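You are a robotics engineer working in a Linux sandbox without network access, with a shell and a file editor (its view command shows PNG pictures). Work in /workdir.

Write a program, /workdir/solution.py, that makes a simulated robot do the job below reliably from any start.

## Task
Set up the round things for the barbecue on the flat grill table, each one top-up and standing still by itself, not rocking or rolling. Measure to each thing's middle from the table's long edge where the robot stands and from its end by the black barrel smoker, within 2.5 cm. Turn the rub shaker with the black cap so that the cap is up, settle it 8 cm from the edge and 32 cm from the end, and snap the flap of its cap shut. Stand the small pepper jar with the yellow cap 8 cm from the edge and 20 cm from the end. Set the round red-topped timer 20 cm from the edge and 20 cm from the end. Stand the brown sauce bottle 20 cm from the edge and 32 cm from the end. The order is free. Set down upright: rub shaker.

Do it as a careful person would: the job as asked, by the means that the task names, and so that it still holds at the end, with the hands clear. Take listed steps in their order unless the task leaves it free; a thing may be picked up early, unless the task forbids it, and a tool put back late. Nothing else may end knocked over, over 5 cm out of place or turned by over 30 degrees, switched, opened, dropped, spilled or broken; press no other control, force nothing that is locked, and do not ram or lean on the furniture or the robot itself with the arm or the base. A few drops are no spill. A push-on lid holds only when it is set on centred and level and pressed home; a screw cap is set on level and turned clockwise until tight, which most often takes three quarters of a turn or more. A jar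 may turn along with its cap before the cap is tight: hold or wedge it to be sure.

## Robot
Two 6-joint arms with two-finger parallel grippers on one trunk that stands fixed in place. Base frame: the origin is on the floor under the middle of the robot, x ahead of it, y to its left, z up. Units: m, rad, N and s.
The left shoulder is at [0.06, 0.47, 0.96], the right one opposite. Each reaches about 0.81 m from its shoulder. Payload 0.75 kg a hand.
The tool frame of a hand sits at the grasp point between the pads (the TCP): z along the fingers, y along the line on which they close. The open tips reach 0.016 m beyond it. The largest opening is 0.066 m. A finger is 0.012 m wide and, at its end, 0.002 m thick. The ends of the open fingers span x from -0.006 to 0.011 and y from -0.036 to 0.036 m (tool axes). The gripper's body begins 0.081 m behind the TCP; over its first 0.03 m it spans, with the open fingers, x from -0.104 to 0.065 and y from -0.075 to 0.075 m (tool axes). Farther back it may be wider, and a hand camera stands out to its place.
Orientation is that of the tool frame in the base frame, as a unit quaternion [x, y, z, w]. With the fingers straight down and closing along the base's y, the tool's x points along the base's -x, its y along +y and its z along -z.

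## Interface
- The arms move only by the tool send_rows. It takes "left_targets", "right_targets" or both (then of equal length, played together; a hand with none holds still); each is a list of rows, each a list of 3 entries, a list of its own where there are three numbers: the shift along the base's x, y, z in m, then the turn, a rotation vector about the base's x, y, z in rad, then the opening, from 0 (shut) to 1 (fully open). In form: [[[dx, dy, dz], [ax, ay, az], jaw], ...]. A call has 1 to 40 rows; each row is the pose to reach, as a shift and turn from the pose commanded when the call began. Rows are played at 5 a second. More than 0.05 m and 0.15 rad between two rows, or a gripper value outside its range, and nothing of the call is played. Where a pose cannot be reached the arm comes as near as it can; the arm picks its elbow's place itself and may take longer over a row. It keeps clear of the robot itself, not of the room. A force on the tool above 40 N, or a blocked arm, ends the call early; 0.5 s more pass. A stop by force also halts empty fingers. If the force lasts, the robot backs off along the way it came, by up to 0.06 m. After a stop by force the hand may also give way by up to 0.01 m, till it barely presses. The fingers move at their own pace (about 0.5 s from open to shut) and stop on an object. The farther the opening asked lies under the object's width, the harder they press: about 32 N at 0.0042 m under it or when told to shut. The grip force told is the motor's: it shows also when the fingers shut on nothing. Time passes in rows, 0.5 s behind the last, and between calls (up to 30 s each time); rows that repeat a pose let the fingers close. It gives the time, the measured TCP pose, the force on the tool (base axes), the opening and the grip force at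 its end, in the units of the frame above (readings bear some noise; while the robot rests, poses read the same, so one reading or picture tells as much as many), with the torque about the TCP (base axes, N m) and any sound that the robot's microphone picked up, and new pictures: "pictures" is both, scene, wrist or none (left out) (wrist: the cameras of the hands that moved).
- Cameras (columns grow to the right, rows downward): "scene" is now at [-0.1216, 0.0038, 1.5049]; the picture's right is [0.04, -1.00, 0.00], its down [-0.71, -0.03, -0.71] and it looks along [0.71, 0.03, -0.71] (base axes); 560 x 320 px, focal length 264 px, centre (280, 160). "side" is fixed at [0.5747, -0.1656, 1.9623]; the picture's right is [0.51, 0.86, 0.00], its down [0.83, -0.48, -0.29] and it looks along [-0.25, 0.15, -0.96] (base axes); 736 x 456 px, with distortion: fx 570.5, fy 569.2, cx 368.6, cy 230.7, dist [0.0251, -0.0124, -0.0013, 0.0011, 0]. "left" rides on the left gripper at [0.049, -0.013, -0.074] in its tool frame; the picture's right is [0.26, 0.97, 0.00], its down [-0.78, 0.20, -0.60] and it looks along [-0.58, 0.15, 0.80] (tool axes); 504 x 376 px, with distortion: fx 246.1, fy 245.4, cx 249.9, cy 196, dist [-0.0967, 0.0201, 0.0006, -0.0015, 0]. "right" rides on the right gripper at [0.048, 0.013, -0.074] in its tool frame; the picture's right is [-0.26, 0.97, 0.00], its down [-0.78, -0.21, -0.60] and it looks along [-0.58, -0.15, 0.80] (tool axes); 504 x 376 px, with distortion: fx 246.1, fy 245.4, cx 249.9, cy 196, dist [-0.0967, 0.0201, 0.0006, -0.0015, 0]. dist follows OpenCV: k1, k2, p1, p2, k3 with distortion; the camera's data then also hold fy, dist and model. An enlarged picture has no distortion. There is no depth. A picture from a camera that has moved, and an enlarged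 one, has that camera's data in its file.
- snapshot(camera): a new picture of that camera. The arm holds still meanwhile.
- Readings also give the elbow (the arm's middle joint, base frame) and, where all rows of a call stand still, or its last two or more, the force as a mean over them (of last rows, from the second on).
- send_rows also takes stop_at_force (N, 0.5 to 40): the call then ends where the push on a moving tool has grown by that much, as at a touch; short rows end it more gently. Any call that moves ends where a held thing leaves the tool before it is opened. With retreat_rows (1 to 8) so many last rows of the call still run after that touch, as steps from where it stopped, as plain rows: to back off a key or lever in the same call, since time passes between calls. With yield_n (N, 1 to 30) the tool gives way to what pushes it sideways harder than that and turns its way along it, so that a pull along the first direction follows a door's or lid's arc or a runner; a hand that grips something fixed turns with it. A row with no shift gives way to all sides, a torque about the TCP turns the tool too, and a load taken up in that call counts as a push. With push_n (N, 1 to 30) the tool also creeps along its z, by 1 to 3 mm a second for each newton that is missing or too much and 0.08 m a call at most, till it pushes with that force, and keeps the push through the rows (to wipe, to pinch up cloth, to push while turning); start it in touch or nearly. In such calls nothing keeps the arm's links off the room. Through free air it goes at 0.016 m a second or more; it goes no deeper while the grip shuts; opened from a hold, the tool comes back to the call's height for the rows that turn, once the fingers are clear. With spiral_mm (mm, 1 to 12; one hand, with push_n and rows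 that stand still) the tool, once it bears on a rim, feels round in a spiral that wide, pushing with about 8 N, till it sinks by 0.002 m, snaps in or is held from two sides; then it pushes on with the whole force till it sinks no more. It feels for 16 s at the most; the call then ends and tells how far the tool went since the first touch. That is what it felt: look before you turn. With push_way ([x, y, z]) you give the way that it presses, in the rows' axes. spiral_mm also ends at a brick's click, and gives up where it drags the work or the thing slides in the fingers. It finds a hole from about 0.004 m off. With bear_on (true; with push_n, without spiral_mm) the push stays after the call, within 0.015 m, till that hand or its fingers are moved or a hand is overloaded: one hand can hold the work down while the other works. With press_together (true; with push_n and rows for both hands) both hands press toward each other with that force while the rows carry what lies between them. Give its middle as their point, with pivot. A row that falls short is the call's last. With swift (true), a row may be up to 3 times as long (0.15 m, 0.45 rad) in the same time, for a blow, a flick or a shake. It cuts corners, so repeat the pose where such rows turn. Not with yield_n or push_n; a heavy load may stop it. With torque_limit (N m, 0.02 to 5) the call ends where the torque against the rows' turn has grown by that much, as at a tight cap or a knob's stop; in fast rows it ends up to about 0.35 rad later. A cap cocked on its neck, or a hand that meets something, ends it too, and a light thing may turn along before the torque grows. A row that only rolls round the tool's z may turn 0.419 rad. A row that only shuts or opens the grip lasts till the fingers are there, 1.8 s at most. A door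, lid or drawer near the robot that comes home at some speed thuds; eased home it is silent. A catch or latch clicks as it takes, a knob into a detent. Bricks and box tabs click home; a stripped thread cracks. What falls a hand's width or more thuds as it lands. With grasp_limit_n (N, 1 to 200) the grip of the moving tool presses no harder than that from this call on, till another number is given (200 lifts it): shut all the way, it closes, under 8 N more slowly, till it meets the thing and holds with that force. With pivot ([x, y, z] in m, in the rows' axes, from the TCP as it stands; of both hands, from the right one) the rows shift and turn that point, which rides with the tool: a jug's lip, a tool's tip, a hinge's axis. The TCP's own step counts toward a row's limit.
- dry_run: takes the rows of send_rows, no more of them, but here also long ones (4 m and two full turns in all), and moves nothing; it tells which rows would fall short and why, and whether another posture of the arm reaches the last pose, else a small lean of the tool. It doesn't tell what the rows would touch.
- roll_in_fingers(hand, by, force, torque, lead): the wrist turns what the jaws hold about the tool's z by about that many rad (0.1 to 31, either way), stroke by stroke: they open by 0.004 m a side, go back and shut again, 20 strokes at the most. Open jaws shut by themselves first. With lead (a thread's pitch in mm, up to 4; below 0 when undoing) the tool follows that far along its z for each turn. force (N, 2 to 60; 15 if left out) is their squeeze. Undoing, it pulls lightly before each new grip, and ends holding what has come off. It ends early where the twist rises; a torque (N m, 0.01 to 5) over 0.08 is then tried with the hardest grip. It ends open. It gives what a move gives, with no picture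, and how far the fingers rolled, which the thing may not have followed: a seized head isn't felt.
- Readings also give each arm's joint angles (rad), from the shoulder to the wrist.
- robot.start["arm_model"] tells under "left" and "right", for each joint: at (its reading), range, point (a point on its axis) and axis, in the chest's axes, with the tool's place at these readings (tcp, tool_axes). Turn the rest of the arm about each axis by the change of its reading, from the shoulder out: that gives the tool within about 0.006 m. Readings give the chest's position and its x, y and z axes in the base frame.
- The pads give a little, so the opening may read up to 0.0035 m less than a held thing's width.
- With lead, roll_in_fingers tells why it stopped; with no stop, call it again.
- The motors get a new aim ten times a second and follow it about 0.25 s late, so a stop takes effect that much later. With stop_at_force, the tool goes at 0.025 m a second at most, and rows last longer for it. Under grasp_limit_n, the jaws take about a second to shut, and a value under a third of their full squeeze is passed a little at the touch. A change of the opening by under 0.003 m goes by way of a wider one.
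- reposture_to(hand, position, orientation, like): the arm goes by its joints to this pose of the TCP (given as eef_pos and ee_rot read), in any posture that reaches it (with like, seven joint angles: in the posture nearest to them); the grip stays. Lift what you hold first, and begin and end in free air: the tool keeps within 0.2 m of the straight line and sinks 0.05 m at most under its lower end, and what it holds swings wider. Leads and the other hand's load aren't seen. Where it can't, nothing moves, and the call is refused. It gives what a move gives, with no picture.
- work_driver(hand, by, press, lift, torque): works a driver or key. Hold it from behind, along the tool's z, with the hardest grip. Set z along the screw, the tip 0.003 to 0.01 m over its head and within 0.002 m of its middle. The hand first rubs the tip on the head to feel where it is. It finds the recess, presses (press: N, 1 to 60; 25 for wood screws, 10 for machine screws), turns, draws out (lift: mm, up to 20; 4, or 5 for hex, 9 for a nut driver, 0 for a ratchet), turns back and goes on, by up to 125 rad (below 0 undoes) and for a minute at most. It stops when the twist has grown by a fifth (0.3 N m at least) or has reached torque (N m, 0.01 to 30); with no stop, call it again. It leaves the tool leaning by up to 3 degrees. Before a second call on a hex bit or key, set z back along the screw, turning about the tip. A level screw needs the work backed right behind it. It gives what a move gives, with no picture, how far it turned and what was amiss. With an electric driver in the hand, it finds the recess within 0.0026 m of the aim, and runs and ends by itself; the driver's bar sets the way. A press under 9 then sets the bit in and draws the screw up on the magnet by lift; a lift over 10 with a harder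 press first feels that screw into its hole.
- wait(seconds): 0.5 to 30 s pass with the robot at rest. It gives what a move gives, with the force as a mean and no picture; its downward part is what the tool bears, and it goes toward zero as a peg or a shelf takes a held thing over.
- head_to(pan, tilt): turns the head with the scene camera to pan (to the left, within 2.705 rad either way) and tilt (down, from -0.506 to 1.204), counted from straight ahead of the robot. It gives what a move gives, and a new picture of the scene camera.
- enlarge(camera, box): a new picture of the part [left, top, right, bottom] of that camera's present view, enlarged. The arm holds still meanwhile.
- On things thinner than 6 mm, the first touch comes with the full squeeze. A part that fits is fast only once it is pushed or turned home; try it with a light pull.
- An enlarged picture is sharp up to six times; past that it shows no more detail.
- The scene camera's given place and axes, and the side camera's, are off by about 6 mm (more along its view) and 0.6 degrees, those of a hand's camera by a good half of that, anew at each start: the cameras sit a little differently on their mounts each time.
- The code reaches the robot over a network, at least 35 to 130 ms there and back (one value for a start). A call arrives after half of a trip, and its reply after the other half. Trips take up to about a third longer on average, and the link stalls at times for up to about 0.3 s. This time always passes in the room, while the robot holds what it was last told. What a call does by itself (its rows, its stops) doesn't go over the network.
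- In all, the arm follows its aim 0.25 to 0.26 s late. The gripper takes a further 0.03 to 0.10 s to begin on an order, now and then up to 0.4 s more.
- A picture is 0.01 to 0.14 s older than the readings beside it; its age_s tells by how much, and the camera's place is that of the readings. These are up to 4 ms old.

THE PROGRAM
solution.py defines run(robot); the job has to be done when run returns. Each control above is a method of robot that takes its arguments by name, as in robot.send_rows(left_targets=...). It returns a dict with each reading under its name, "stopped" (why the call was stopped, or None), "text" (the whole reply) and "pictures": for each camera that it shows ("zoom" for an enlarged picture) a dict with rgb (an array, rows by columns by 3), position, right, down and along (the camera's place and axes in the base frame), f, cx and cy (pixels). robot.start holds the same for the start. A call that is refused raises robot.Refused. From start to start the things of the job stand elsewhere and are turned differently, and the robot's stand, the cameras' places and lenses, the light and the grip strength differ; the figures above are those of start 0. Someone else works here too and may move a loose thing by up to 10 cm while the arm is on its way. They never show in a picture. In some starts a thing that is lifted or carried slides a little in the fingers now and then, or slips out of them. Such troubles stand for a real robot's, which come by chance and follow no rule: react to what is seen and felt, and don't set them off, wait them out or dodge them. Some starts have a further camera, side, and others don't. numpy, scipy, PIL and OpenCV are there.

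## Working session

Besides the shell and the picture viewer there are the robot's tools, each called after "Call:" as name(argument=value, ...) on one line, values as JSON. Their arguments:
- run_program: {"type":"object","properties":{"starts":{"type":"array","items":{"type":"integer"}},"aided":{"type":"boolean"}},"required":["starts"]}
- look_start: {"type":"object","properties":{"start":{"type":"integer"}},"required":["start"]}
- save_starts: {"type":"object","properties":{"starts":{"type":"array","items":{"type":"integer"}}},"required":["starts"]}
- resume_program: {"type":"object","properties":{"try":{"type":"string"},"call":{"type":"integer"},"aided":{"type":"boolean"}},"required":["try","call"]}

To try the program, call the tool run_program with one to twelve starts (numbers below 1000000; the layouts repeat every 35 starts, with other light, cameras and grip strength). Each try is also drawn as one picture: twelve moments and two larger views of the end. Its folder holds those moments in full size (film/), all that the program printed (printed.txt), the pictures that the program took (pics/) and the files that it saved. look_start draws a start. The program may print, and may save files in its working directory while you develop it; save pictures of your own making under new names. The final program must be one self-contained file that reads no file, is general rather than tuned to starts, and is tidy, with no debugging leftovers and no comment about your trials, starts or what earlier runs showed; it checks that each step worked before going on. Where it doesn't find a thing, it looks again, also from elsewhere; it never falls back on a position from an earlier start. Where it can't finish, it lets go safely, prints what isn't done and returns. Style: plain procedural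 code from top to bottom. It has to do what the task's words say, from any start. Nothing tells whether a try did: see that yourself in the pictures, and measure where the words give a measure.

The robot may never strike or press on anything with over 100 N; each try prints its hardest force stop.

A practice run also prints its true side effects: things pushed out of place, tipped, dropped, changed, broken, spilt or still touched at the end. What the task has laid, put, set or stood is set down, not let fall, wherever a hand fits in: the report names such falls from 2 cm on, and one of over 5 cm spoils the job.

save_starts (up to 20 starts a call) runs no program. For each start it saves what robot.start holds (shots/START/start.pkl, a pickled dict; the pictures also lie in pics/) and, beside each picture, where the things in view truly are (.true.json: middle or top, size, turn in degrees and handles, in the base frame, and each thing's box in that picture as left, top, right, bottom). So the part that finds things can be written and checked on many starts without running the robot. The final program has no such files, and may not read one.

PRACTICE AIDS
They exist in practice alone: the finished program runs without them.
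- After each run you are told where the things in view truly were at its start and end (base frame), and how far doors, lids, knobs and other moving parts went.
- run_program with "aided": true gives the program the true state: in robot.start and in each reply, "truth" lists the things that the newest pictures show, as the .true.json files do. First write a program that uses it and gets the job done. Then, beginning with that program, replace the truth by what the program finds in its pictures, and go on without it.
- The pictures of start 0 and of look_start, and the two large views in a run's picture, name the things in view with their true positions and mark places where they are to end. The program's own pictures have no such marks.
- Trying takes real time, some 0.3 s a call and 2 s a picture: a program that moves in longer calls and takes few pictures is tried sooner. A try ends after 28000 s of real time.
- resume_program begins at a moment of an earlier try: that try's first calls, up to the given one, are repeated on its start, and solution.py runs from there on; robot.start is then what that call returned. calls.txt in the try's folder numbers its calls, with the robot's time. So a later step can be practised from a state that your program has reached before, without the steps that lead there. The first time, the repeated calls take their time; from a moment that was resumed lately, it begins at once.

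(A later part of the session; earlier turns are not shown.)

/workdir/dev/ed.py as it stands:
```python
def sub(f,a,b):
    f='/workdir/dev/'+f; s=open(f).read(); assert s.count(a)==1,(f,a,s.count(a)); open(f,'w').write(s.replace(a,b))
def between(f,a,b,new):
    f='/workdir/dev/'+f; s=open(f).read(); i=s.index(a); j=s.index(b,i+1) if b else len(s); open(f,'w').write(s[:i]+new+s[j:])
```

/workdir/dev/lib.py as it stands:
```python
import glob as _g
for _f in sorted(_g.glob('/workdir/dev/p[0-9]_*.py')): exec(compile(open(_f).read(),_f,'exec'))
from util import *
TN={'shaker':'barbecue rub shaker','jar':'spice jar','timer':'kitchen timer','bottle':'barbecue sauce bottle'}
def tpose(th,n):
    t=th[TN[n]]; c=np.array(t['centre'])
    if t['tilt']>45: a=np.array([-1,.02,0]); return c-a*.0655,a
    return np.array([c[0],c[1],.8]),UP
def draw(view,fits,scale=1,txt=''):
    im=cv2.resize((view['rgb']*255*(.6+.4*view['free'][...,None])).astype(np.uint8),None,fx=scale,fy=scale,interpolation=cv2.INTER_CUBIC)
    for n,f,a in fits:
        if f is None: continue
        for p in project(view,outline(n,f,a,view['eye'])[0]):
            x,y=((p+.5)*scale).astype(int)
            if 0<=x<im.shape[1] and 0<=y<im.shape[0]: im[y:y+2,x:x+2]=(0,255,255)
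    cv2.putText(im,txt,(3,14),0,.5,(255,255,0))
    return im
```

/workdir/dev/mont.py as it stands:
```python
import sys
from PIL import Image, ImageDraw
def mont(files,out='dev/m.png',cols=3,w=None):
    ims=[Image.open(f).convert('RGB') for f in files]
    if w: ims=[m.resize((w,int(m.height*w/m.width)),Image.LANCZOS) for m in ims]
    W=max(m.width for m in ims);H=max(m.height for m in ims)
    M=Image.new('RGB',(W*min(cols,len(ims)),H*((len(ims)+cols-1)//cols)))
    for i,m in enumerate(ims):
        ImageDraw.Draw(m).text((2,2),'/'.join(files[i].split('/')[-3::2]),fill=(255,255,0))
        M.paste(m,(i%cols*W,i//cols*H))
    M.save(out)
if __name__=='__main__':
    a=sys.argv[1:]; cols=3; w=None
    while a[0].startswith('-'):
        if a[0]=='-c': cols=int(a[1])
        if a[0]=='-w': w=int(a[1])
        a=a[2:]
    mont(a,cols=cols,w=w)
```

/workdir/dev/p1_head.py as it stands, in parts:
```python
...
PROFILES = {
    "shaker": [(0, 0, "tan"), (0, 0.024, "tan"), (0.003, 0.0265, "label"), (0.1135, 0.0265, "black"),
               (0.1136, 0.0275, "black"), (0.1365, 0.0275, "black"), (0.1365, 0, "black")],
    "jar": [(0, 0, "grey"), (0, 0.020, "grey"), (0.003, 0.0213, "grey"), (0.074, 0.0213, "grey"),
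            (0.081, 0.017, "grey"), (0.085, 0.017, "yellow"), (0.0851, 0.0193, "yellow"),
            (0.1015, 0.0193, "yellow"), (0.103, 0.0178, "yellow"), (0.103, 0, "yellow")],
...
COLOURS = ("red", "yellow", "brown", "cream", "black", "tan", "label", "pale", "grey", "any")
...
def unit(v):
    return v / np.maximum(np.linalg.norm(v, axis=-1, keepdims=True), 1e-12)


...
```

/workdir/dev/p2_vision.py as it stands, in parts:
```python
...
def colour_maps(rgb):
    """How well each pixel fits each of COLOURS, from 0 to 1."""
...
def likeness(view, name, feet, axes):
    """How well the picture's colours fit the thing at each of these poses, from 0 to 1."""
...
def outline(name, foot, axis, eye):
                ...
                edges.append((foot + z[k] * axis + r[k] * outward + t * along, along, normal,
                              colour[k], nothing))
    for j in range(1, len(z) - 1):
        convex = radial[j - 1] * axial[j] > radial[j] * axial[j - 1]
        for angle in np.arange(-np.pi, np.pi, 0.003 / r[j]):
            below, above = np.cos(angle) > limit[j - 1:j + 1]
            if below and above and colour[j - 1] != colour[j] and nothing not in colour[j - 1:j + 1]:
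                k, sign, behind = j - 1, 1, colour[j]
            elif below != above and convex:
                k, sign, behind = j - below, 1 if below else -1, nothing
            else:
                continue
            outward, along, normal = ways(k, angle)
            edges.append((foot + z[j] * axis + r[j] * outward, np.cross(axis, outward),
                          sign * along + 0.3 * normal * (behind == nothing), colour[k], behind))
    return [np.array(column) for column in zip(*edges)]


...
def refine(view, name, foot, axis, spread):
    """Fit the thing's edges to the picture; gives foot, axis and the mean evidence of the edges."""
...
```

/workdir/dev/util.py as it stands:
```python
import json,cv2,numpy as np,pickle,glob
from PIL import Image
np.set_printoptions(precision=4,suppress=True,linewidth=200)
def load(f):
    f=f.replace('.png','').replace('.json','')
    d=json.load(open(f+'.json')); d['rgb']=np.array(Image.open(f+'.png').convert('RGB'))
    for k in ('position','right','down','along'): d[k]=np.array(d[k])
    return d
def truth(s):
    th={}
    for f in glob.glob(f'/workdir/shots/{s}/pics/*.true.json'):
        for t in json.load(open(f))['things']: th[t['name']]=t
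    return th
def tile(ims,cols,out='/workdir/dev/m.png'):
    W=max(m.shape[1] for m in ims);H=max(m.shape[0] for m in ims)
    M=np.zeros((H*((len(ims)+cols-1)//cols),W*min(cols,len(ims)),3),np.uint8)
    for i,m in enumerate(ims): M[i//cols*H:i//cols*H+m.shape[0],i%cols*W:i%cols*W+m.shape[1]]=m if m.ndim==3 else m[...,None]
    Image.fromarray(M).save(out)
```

View /workdir/dev/m.png

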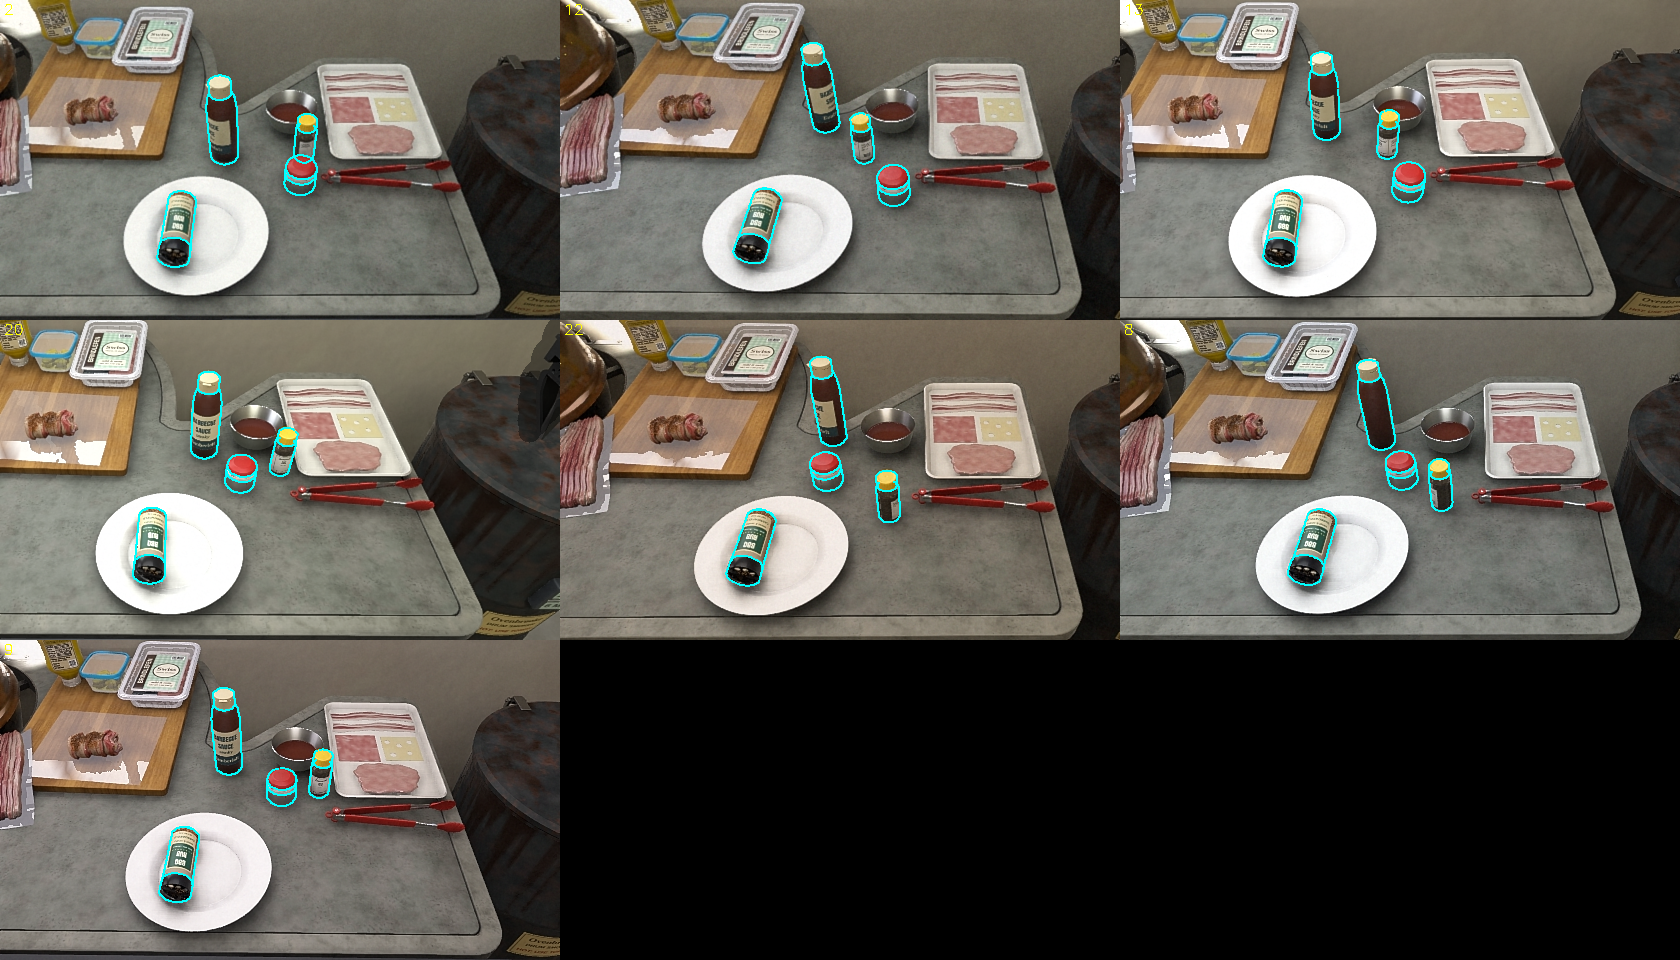

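```bash
cd /workdir; sed -i "s#'dev/m.png'#'/workdir/dev/m.png'#" dev/mont.py; cd runs/009_start5; python3 ../../dev/mont.py -c 3 -w 504 dbg_122_20.jpg dbg_126_21.jpg dbg_128_22.jpg dbg_144_24.jpg dbg_148_25.jpg dbg_097_18.jpg clutter_087.png dbg_141_23.jpg dbg_040_07.jpg
```

```text
(no output)
```

View /workdir/dev/m.png

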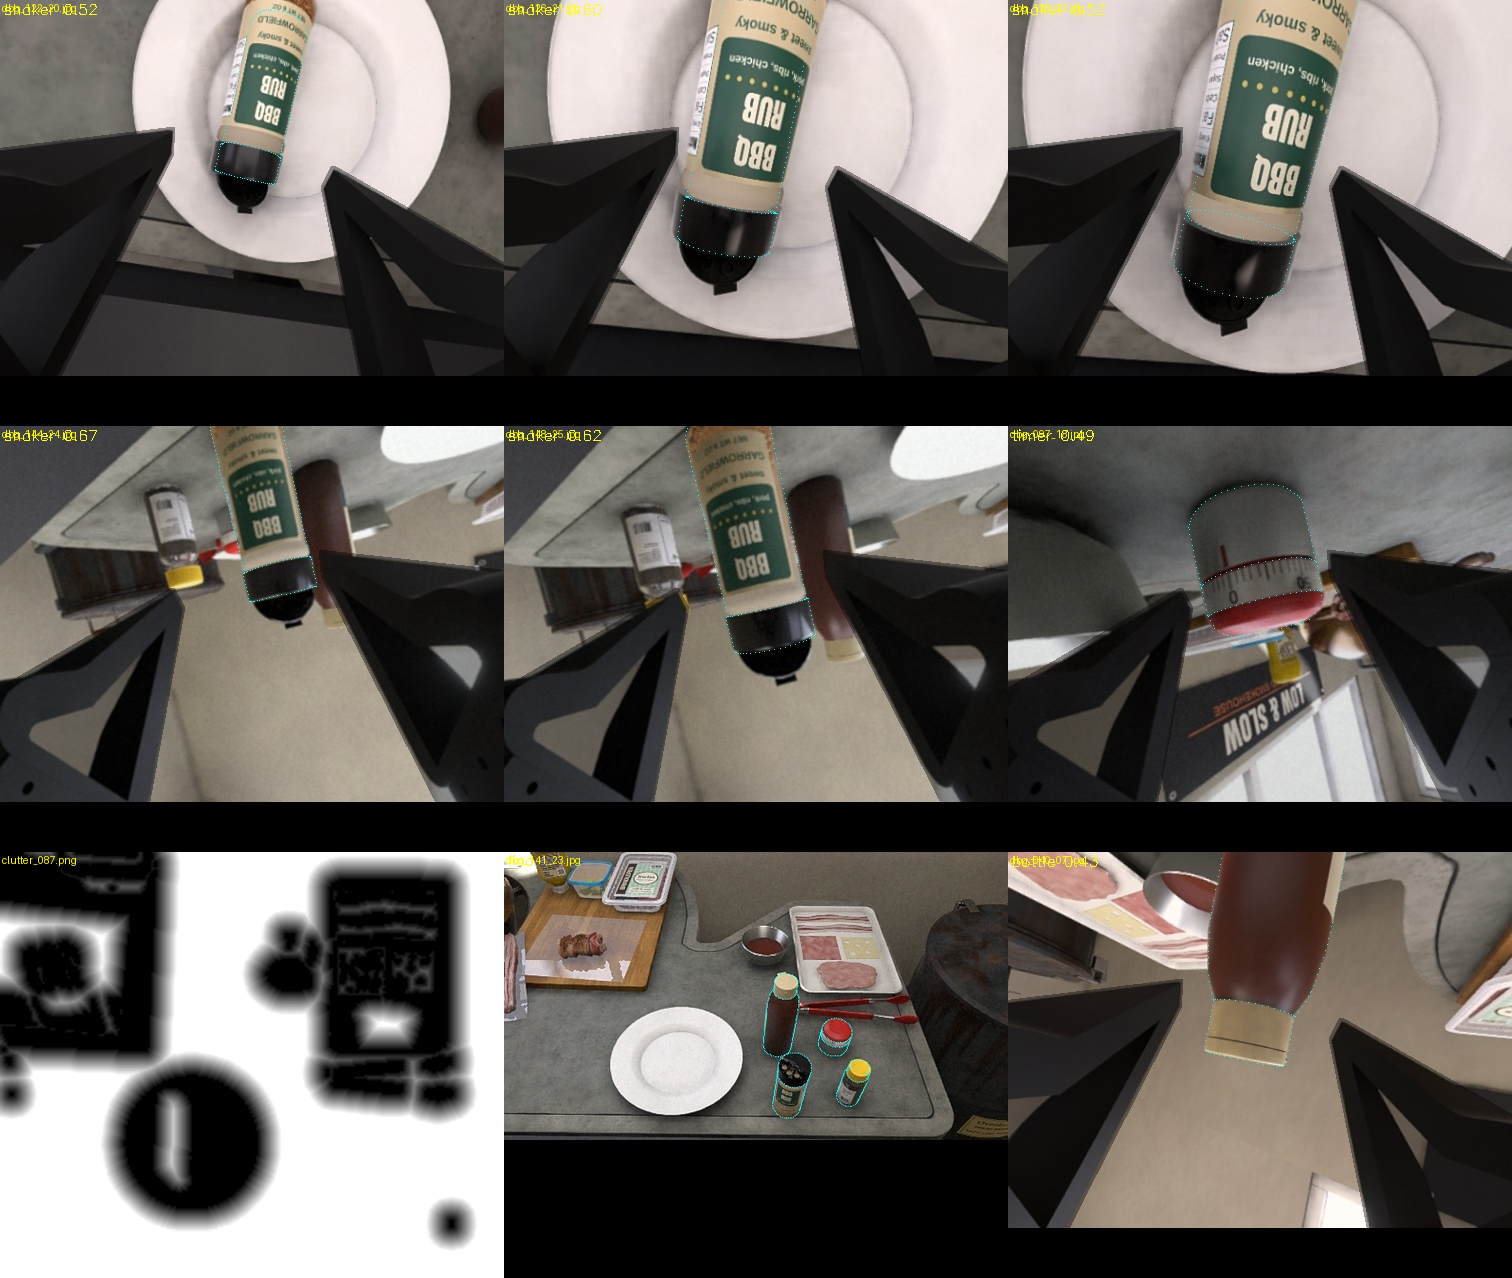

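```bash
cd /workdir; cat > dev/t6.py <<'E'
import sys,time; sys.path.insert(0,'dev')
from lib import *
def views(run,name=None):
    for e in pickle.load(open(f'/workdir/runs/{run}/log.pkl','rb')):
        if e[0]=='near' and name in (None,e[1]):
            v=dict(e[2]); v['rgb']=v['rgb'].astype(np.float32)/255; v['colours']=colour_maps(v['rgb']); yield (e[1],v)+e[3:]
if __name__=='__main__':
  ims=[]
  for n,v,f,a,reach,r in list(views('009_start5','shaker'))[:3]:
    p=r[1]+.09*r[2]; d=unit(p-v['eye']); best=None
    for dz in (-.03,-.02,-.01,0):
        a0=np.array([-1,.02,0.]); 
        f1,a1,s=refine(v,n,p+dz*d-.09*a0,a0,[.02]*3+[.05]*3); l=likeness(v,n,f1[None],a1[None])[0]
        print(dz,f1+.072*a1,a1,'%.2f %.2f'%(s,l))
        if best is None or s>best[0]: best=(s,f1,a1)
    ims.append(draw(v,[(n,*best[1:])],2)[:,250:750]); print()
  tile(ims,3)
E
python3 dev/t6.py
```

```text
-0.03 [0.3583 0.1401 0.8295] [-0.9996  0.0175 -0.031 ] 0.46 0.73
-0.02 [0.3584 0.1401 0.8293] [-0.9995  0.017  -0.0329] 0.46 0.74
-0.01 [0.3566 0.1368 0.8138] [-0.9956  0.0447  0.0845] 0.38 0.73
0 [0.3567 0.1363 0.8124] [-0.9958  0.0482  0.0806] 0.38 0.72

-0.03 [0.3456 0.1395 0.8217] [-0.9944  0.046   0.0976] 0.30 0.75
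-0.02 [0.3504 0.1397 0.8165] [-0.9878  0.0322  0.1538] 0.42 0.82
-0.01 [0.3527 0.1396 0.8205] [-0.9951  0.0506  0.0876] 0.35 0.85
0 [0.3504 0.1397 0.8164] [-0.9881  0.0328  0.1519] 0.41 0.82

-0.03 [0.3418 0.142  0.8309] [-1.      0.0165 -0.0091] 0.21 0.47
-0.02 [0.3464 0.1419 0.8311] [-1.      0.0162 -0.0085] 0.20 0.62
-0.01 [0.3524 0.1385 0.822 ] [-0.9926  0.066   0.1038] 0.31 0.85
0 [0.3524 0.1385 0.822 ] [-0.9925  0.0662  0.1043] 0.31 0.85
```

View /workdir/dev/m.png

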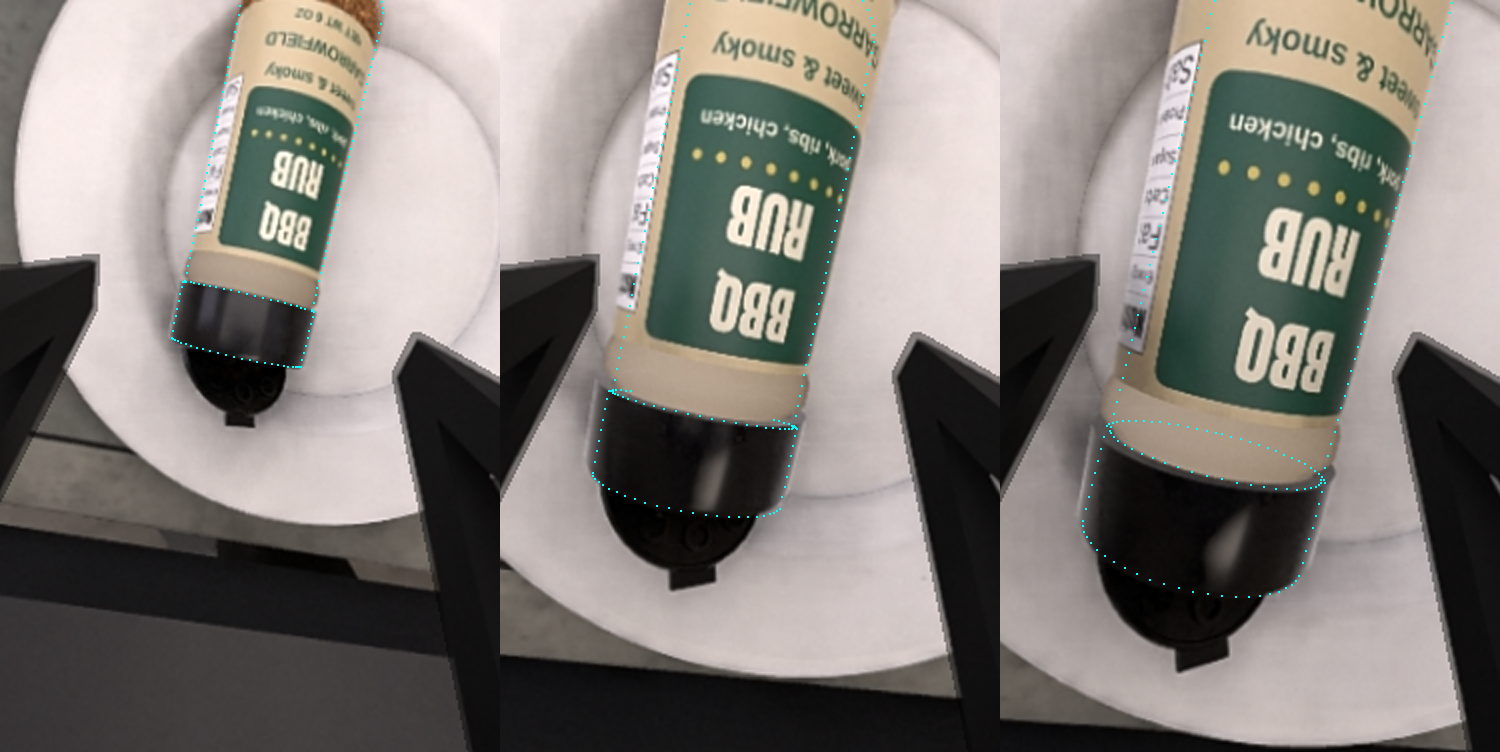

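```bash
cd /workdir; python3 - <<'E'
import sys; sys.path.insert(0,'dev')
from util import *
th=truth(8)
for k in ('black sifter cap','barbecue rub shaker','shaker flap','steel sauce bowl','dinner plate'): print(k,{a:b for a,b in th[k].items() if a!='box'})
E
grep -i -n "meet the robot" runs/*/printed.txt | cut -c1-60 | head
```

```text
black sifter cap {'name': 'black sifter cap', 'centre': [0.357, 0.296, 0.834], 'size': [0.055, 0.055, 0.022], 'yaw': -89.0, 'tilt': 90, 'foot_top_z': [0.802, 0.867]}
barbecue rub shaker {'name': 'barbecue rub shaker', 'centre': [0.416, 0.294, 0.834], 'size': [0.054, 0.054, 0.131], 'yaw': -89.0, 'tilt': 90, 'foot_top_z': [0.801, 0.867]}
shaker flap {'name': 'shaker flap', 'centre': [0.334, 0.293, 0.84], 'handles': [[0.32, 0.29, 0.846]], 'moves': 'turns', 'axis': [-0.02, -0.87, -0.5], 'pivot': [0.344, 0.296, 0.835], 'now': 62.0, 'shut_open': [0.0, 130.0]}
runs/009_start5/printed.txt:281:137     mv l [ 0.2698 -0.114Traceback (most recent call last):
  File "<stdin>", line 4, in <module>
KeyError: 'steel sauce bowl'
```

```bash
cd /workdir; cat > dev/t7.py <<'E'
from t6 import *
ims=[]
for n,v,f,a,reach,r in list(views('009_start5','shaker'))[1:3]:
    a0=np.array([-0.9996,0.0175,-0.031]); f0=np.array([0.3583,0.1401,0.8295])-.072*a0
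    ims.append(draw(v,[(n,f0,a0)],2)[:,250:750]); print(v['eye'],v['axes'][2])
c=v['colours']; ims.append(cv2.resize((c[...,[COLOURS.index(k) for k in ('black','label','tan')]]*255).astype(np.uint8),None,fx=2,fy=2)[:,250:750])
tile(ims,3)
E
python3 dev/t7.py
```

```text
[0.3428 0.1498 0.964 ] [-0.181  -0.1456 -0.9726]
[0.349  0.1574 0.9435] [-0.1792 -0.1753 -0.9681]
```

View /workdir/dev/m.png

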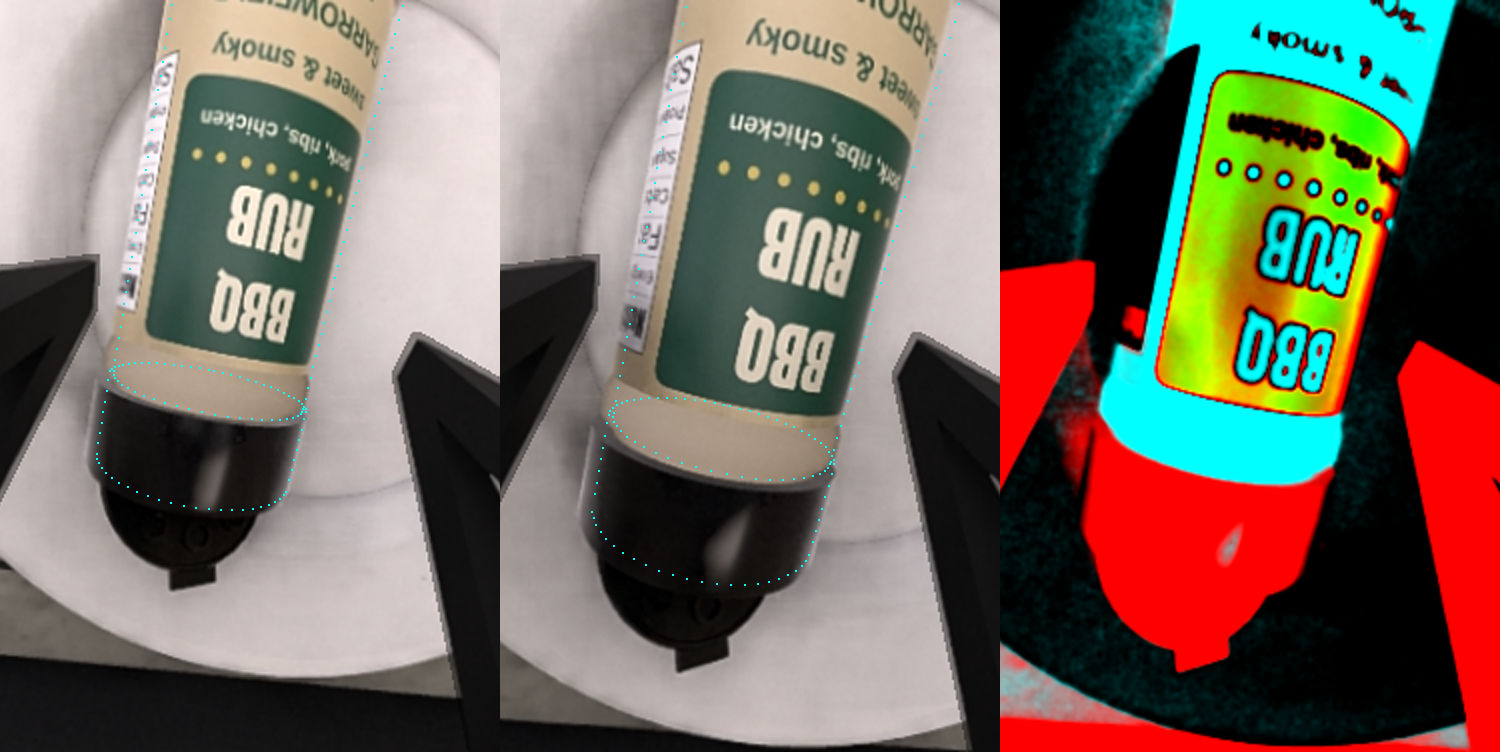

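```bash
cd /workdir; (cd dev; python3 - <<'E'
from ed import *
sub('p2_vision.py','''            elif below != above and convex:
                k, sign, behind = j - below, 1 if below else -1, nothing
''','''            elif below != above and convex and not (below and j > 2 and axial[j - 1] < 0 and np.cos(angle) < 0):
                k, sign, behind = j - below, 1 if below else -1, nothing
''')
E
); cat > dev/t7.py <<'E'
from t6 import *
import lib
V=list(views('009_start5','shaker'))
def prof(rl,rs,z0,z1,zl,zb):
    lib.PROFILES['shaker']=[(0,0,'tan'),(0,.023,'tan'),(.003,rs,'tan'),(zb,rs,'tan'),(zb+.002,rl,'label'),(zl,rl,'tan'),(zl+.002,rs,'tan'),(z0,rs,'black'),(z0+.0001,.0275,'black'),(z1,.0275,'black'),(z1,0,'black')]
def ev(p,show=False):
    prof(*p); tot=0
    for i,(n,v,f,a,reach,r) in enumerate(V):
        if i<3: a0=np.array([-0.9996,0.0175,-0.01]); f0=np.array([0.36,0.14,0.832])-.072*a0
        else: f0,a0=r[1:]
        f1,a1,s=refine(v,n,f0,a0,[.02]*3+[.05]*3); tot+=s
        if show: print(f1+.072*a1,a1,'%.2f'%s)
    return tot
p=[.0255,.0262,.1135,.1365,.101,.014]
for it in range(2):
  for k,d in enumerate([.0005,.0005,.001,.001,.002,.003]):
    c=[p[k]+j*d for j in (-3,-2,-1,0,1,2)]; sc=[ev(p[:k]+[x]+p[k+1:]) for x in c]; p[k]=c[int(np.argmax(sc))]; print(k,np.round(sc,2),round(p[k],4))
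ev(p,True)
E
python3 dev/t7.py
```

```text
0 [2.23 2.21 2.23 2.24 2.21 2.2 ] 0.0255
1 [2.21 2.23 2.24 2.24 2.23 2.21] 0.0262
2 [2.   2.09 2.21 2.24 2.38 2.44] 0.1155
3 [2.33 2.36 2.37 2.44 2.44 2.47] 0.1385
4 [2.22 2.26 2.4  2.47 2.26 2.22] 0.101
5 [2.52 2.51 2.46 2.47 2.46 2.39] 0.005
0 [2.5  2.55 2.53 2.52 2.49 2.46] 0.0245
1 [2.54 2.54 2.56 2.55 2.51 2.47] 0.0257
2 [2.19 2.26 2.43 2.56 2.53 2.41] 0.1155
3 [2.47 2.51 2.56 2.56 2.56 2.53] 0.1385
4 [2.28 2.32 2.44 2.56 2.3  2.25] 0.101
5 [2.56 2.57 2.56 2.56 2.55 2.53] -0.001
[0.3593 0.1371 0.8219] [-0.998   0.0499  0.0326] 0.42
[0.3579 0.1398 0.8281] [-0.9987  0.044   0.0158] 0.44
[0.3575 0.1393 0.8281] [-0.9977  0.0539  0.0365] 0.42
[ 0.2458 -0.0911  0.8664] [ 0.0889 -0.0031  0.996 ] 0.46
[ 0.2455 -0.0913  0.8666] [ 0.0845 -0.0047  0.9964] 0.41
[ 0.2477 -0.0942  0.8659] [ 0.0978 -0.0122  0.9951] 0.41
```

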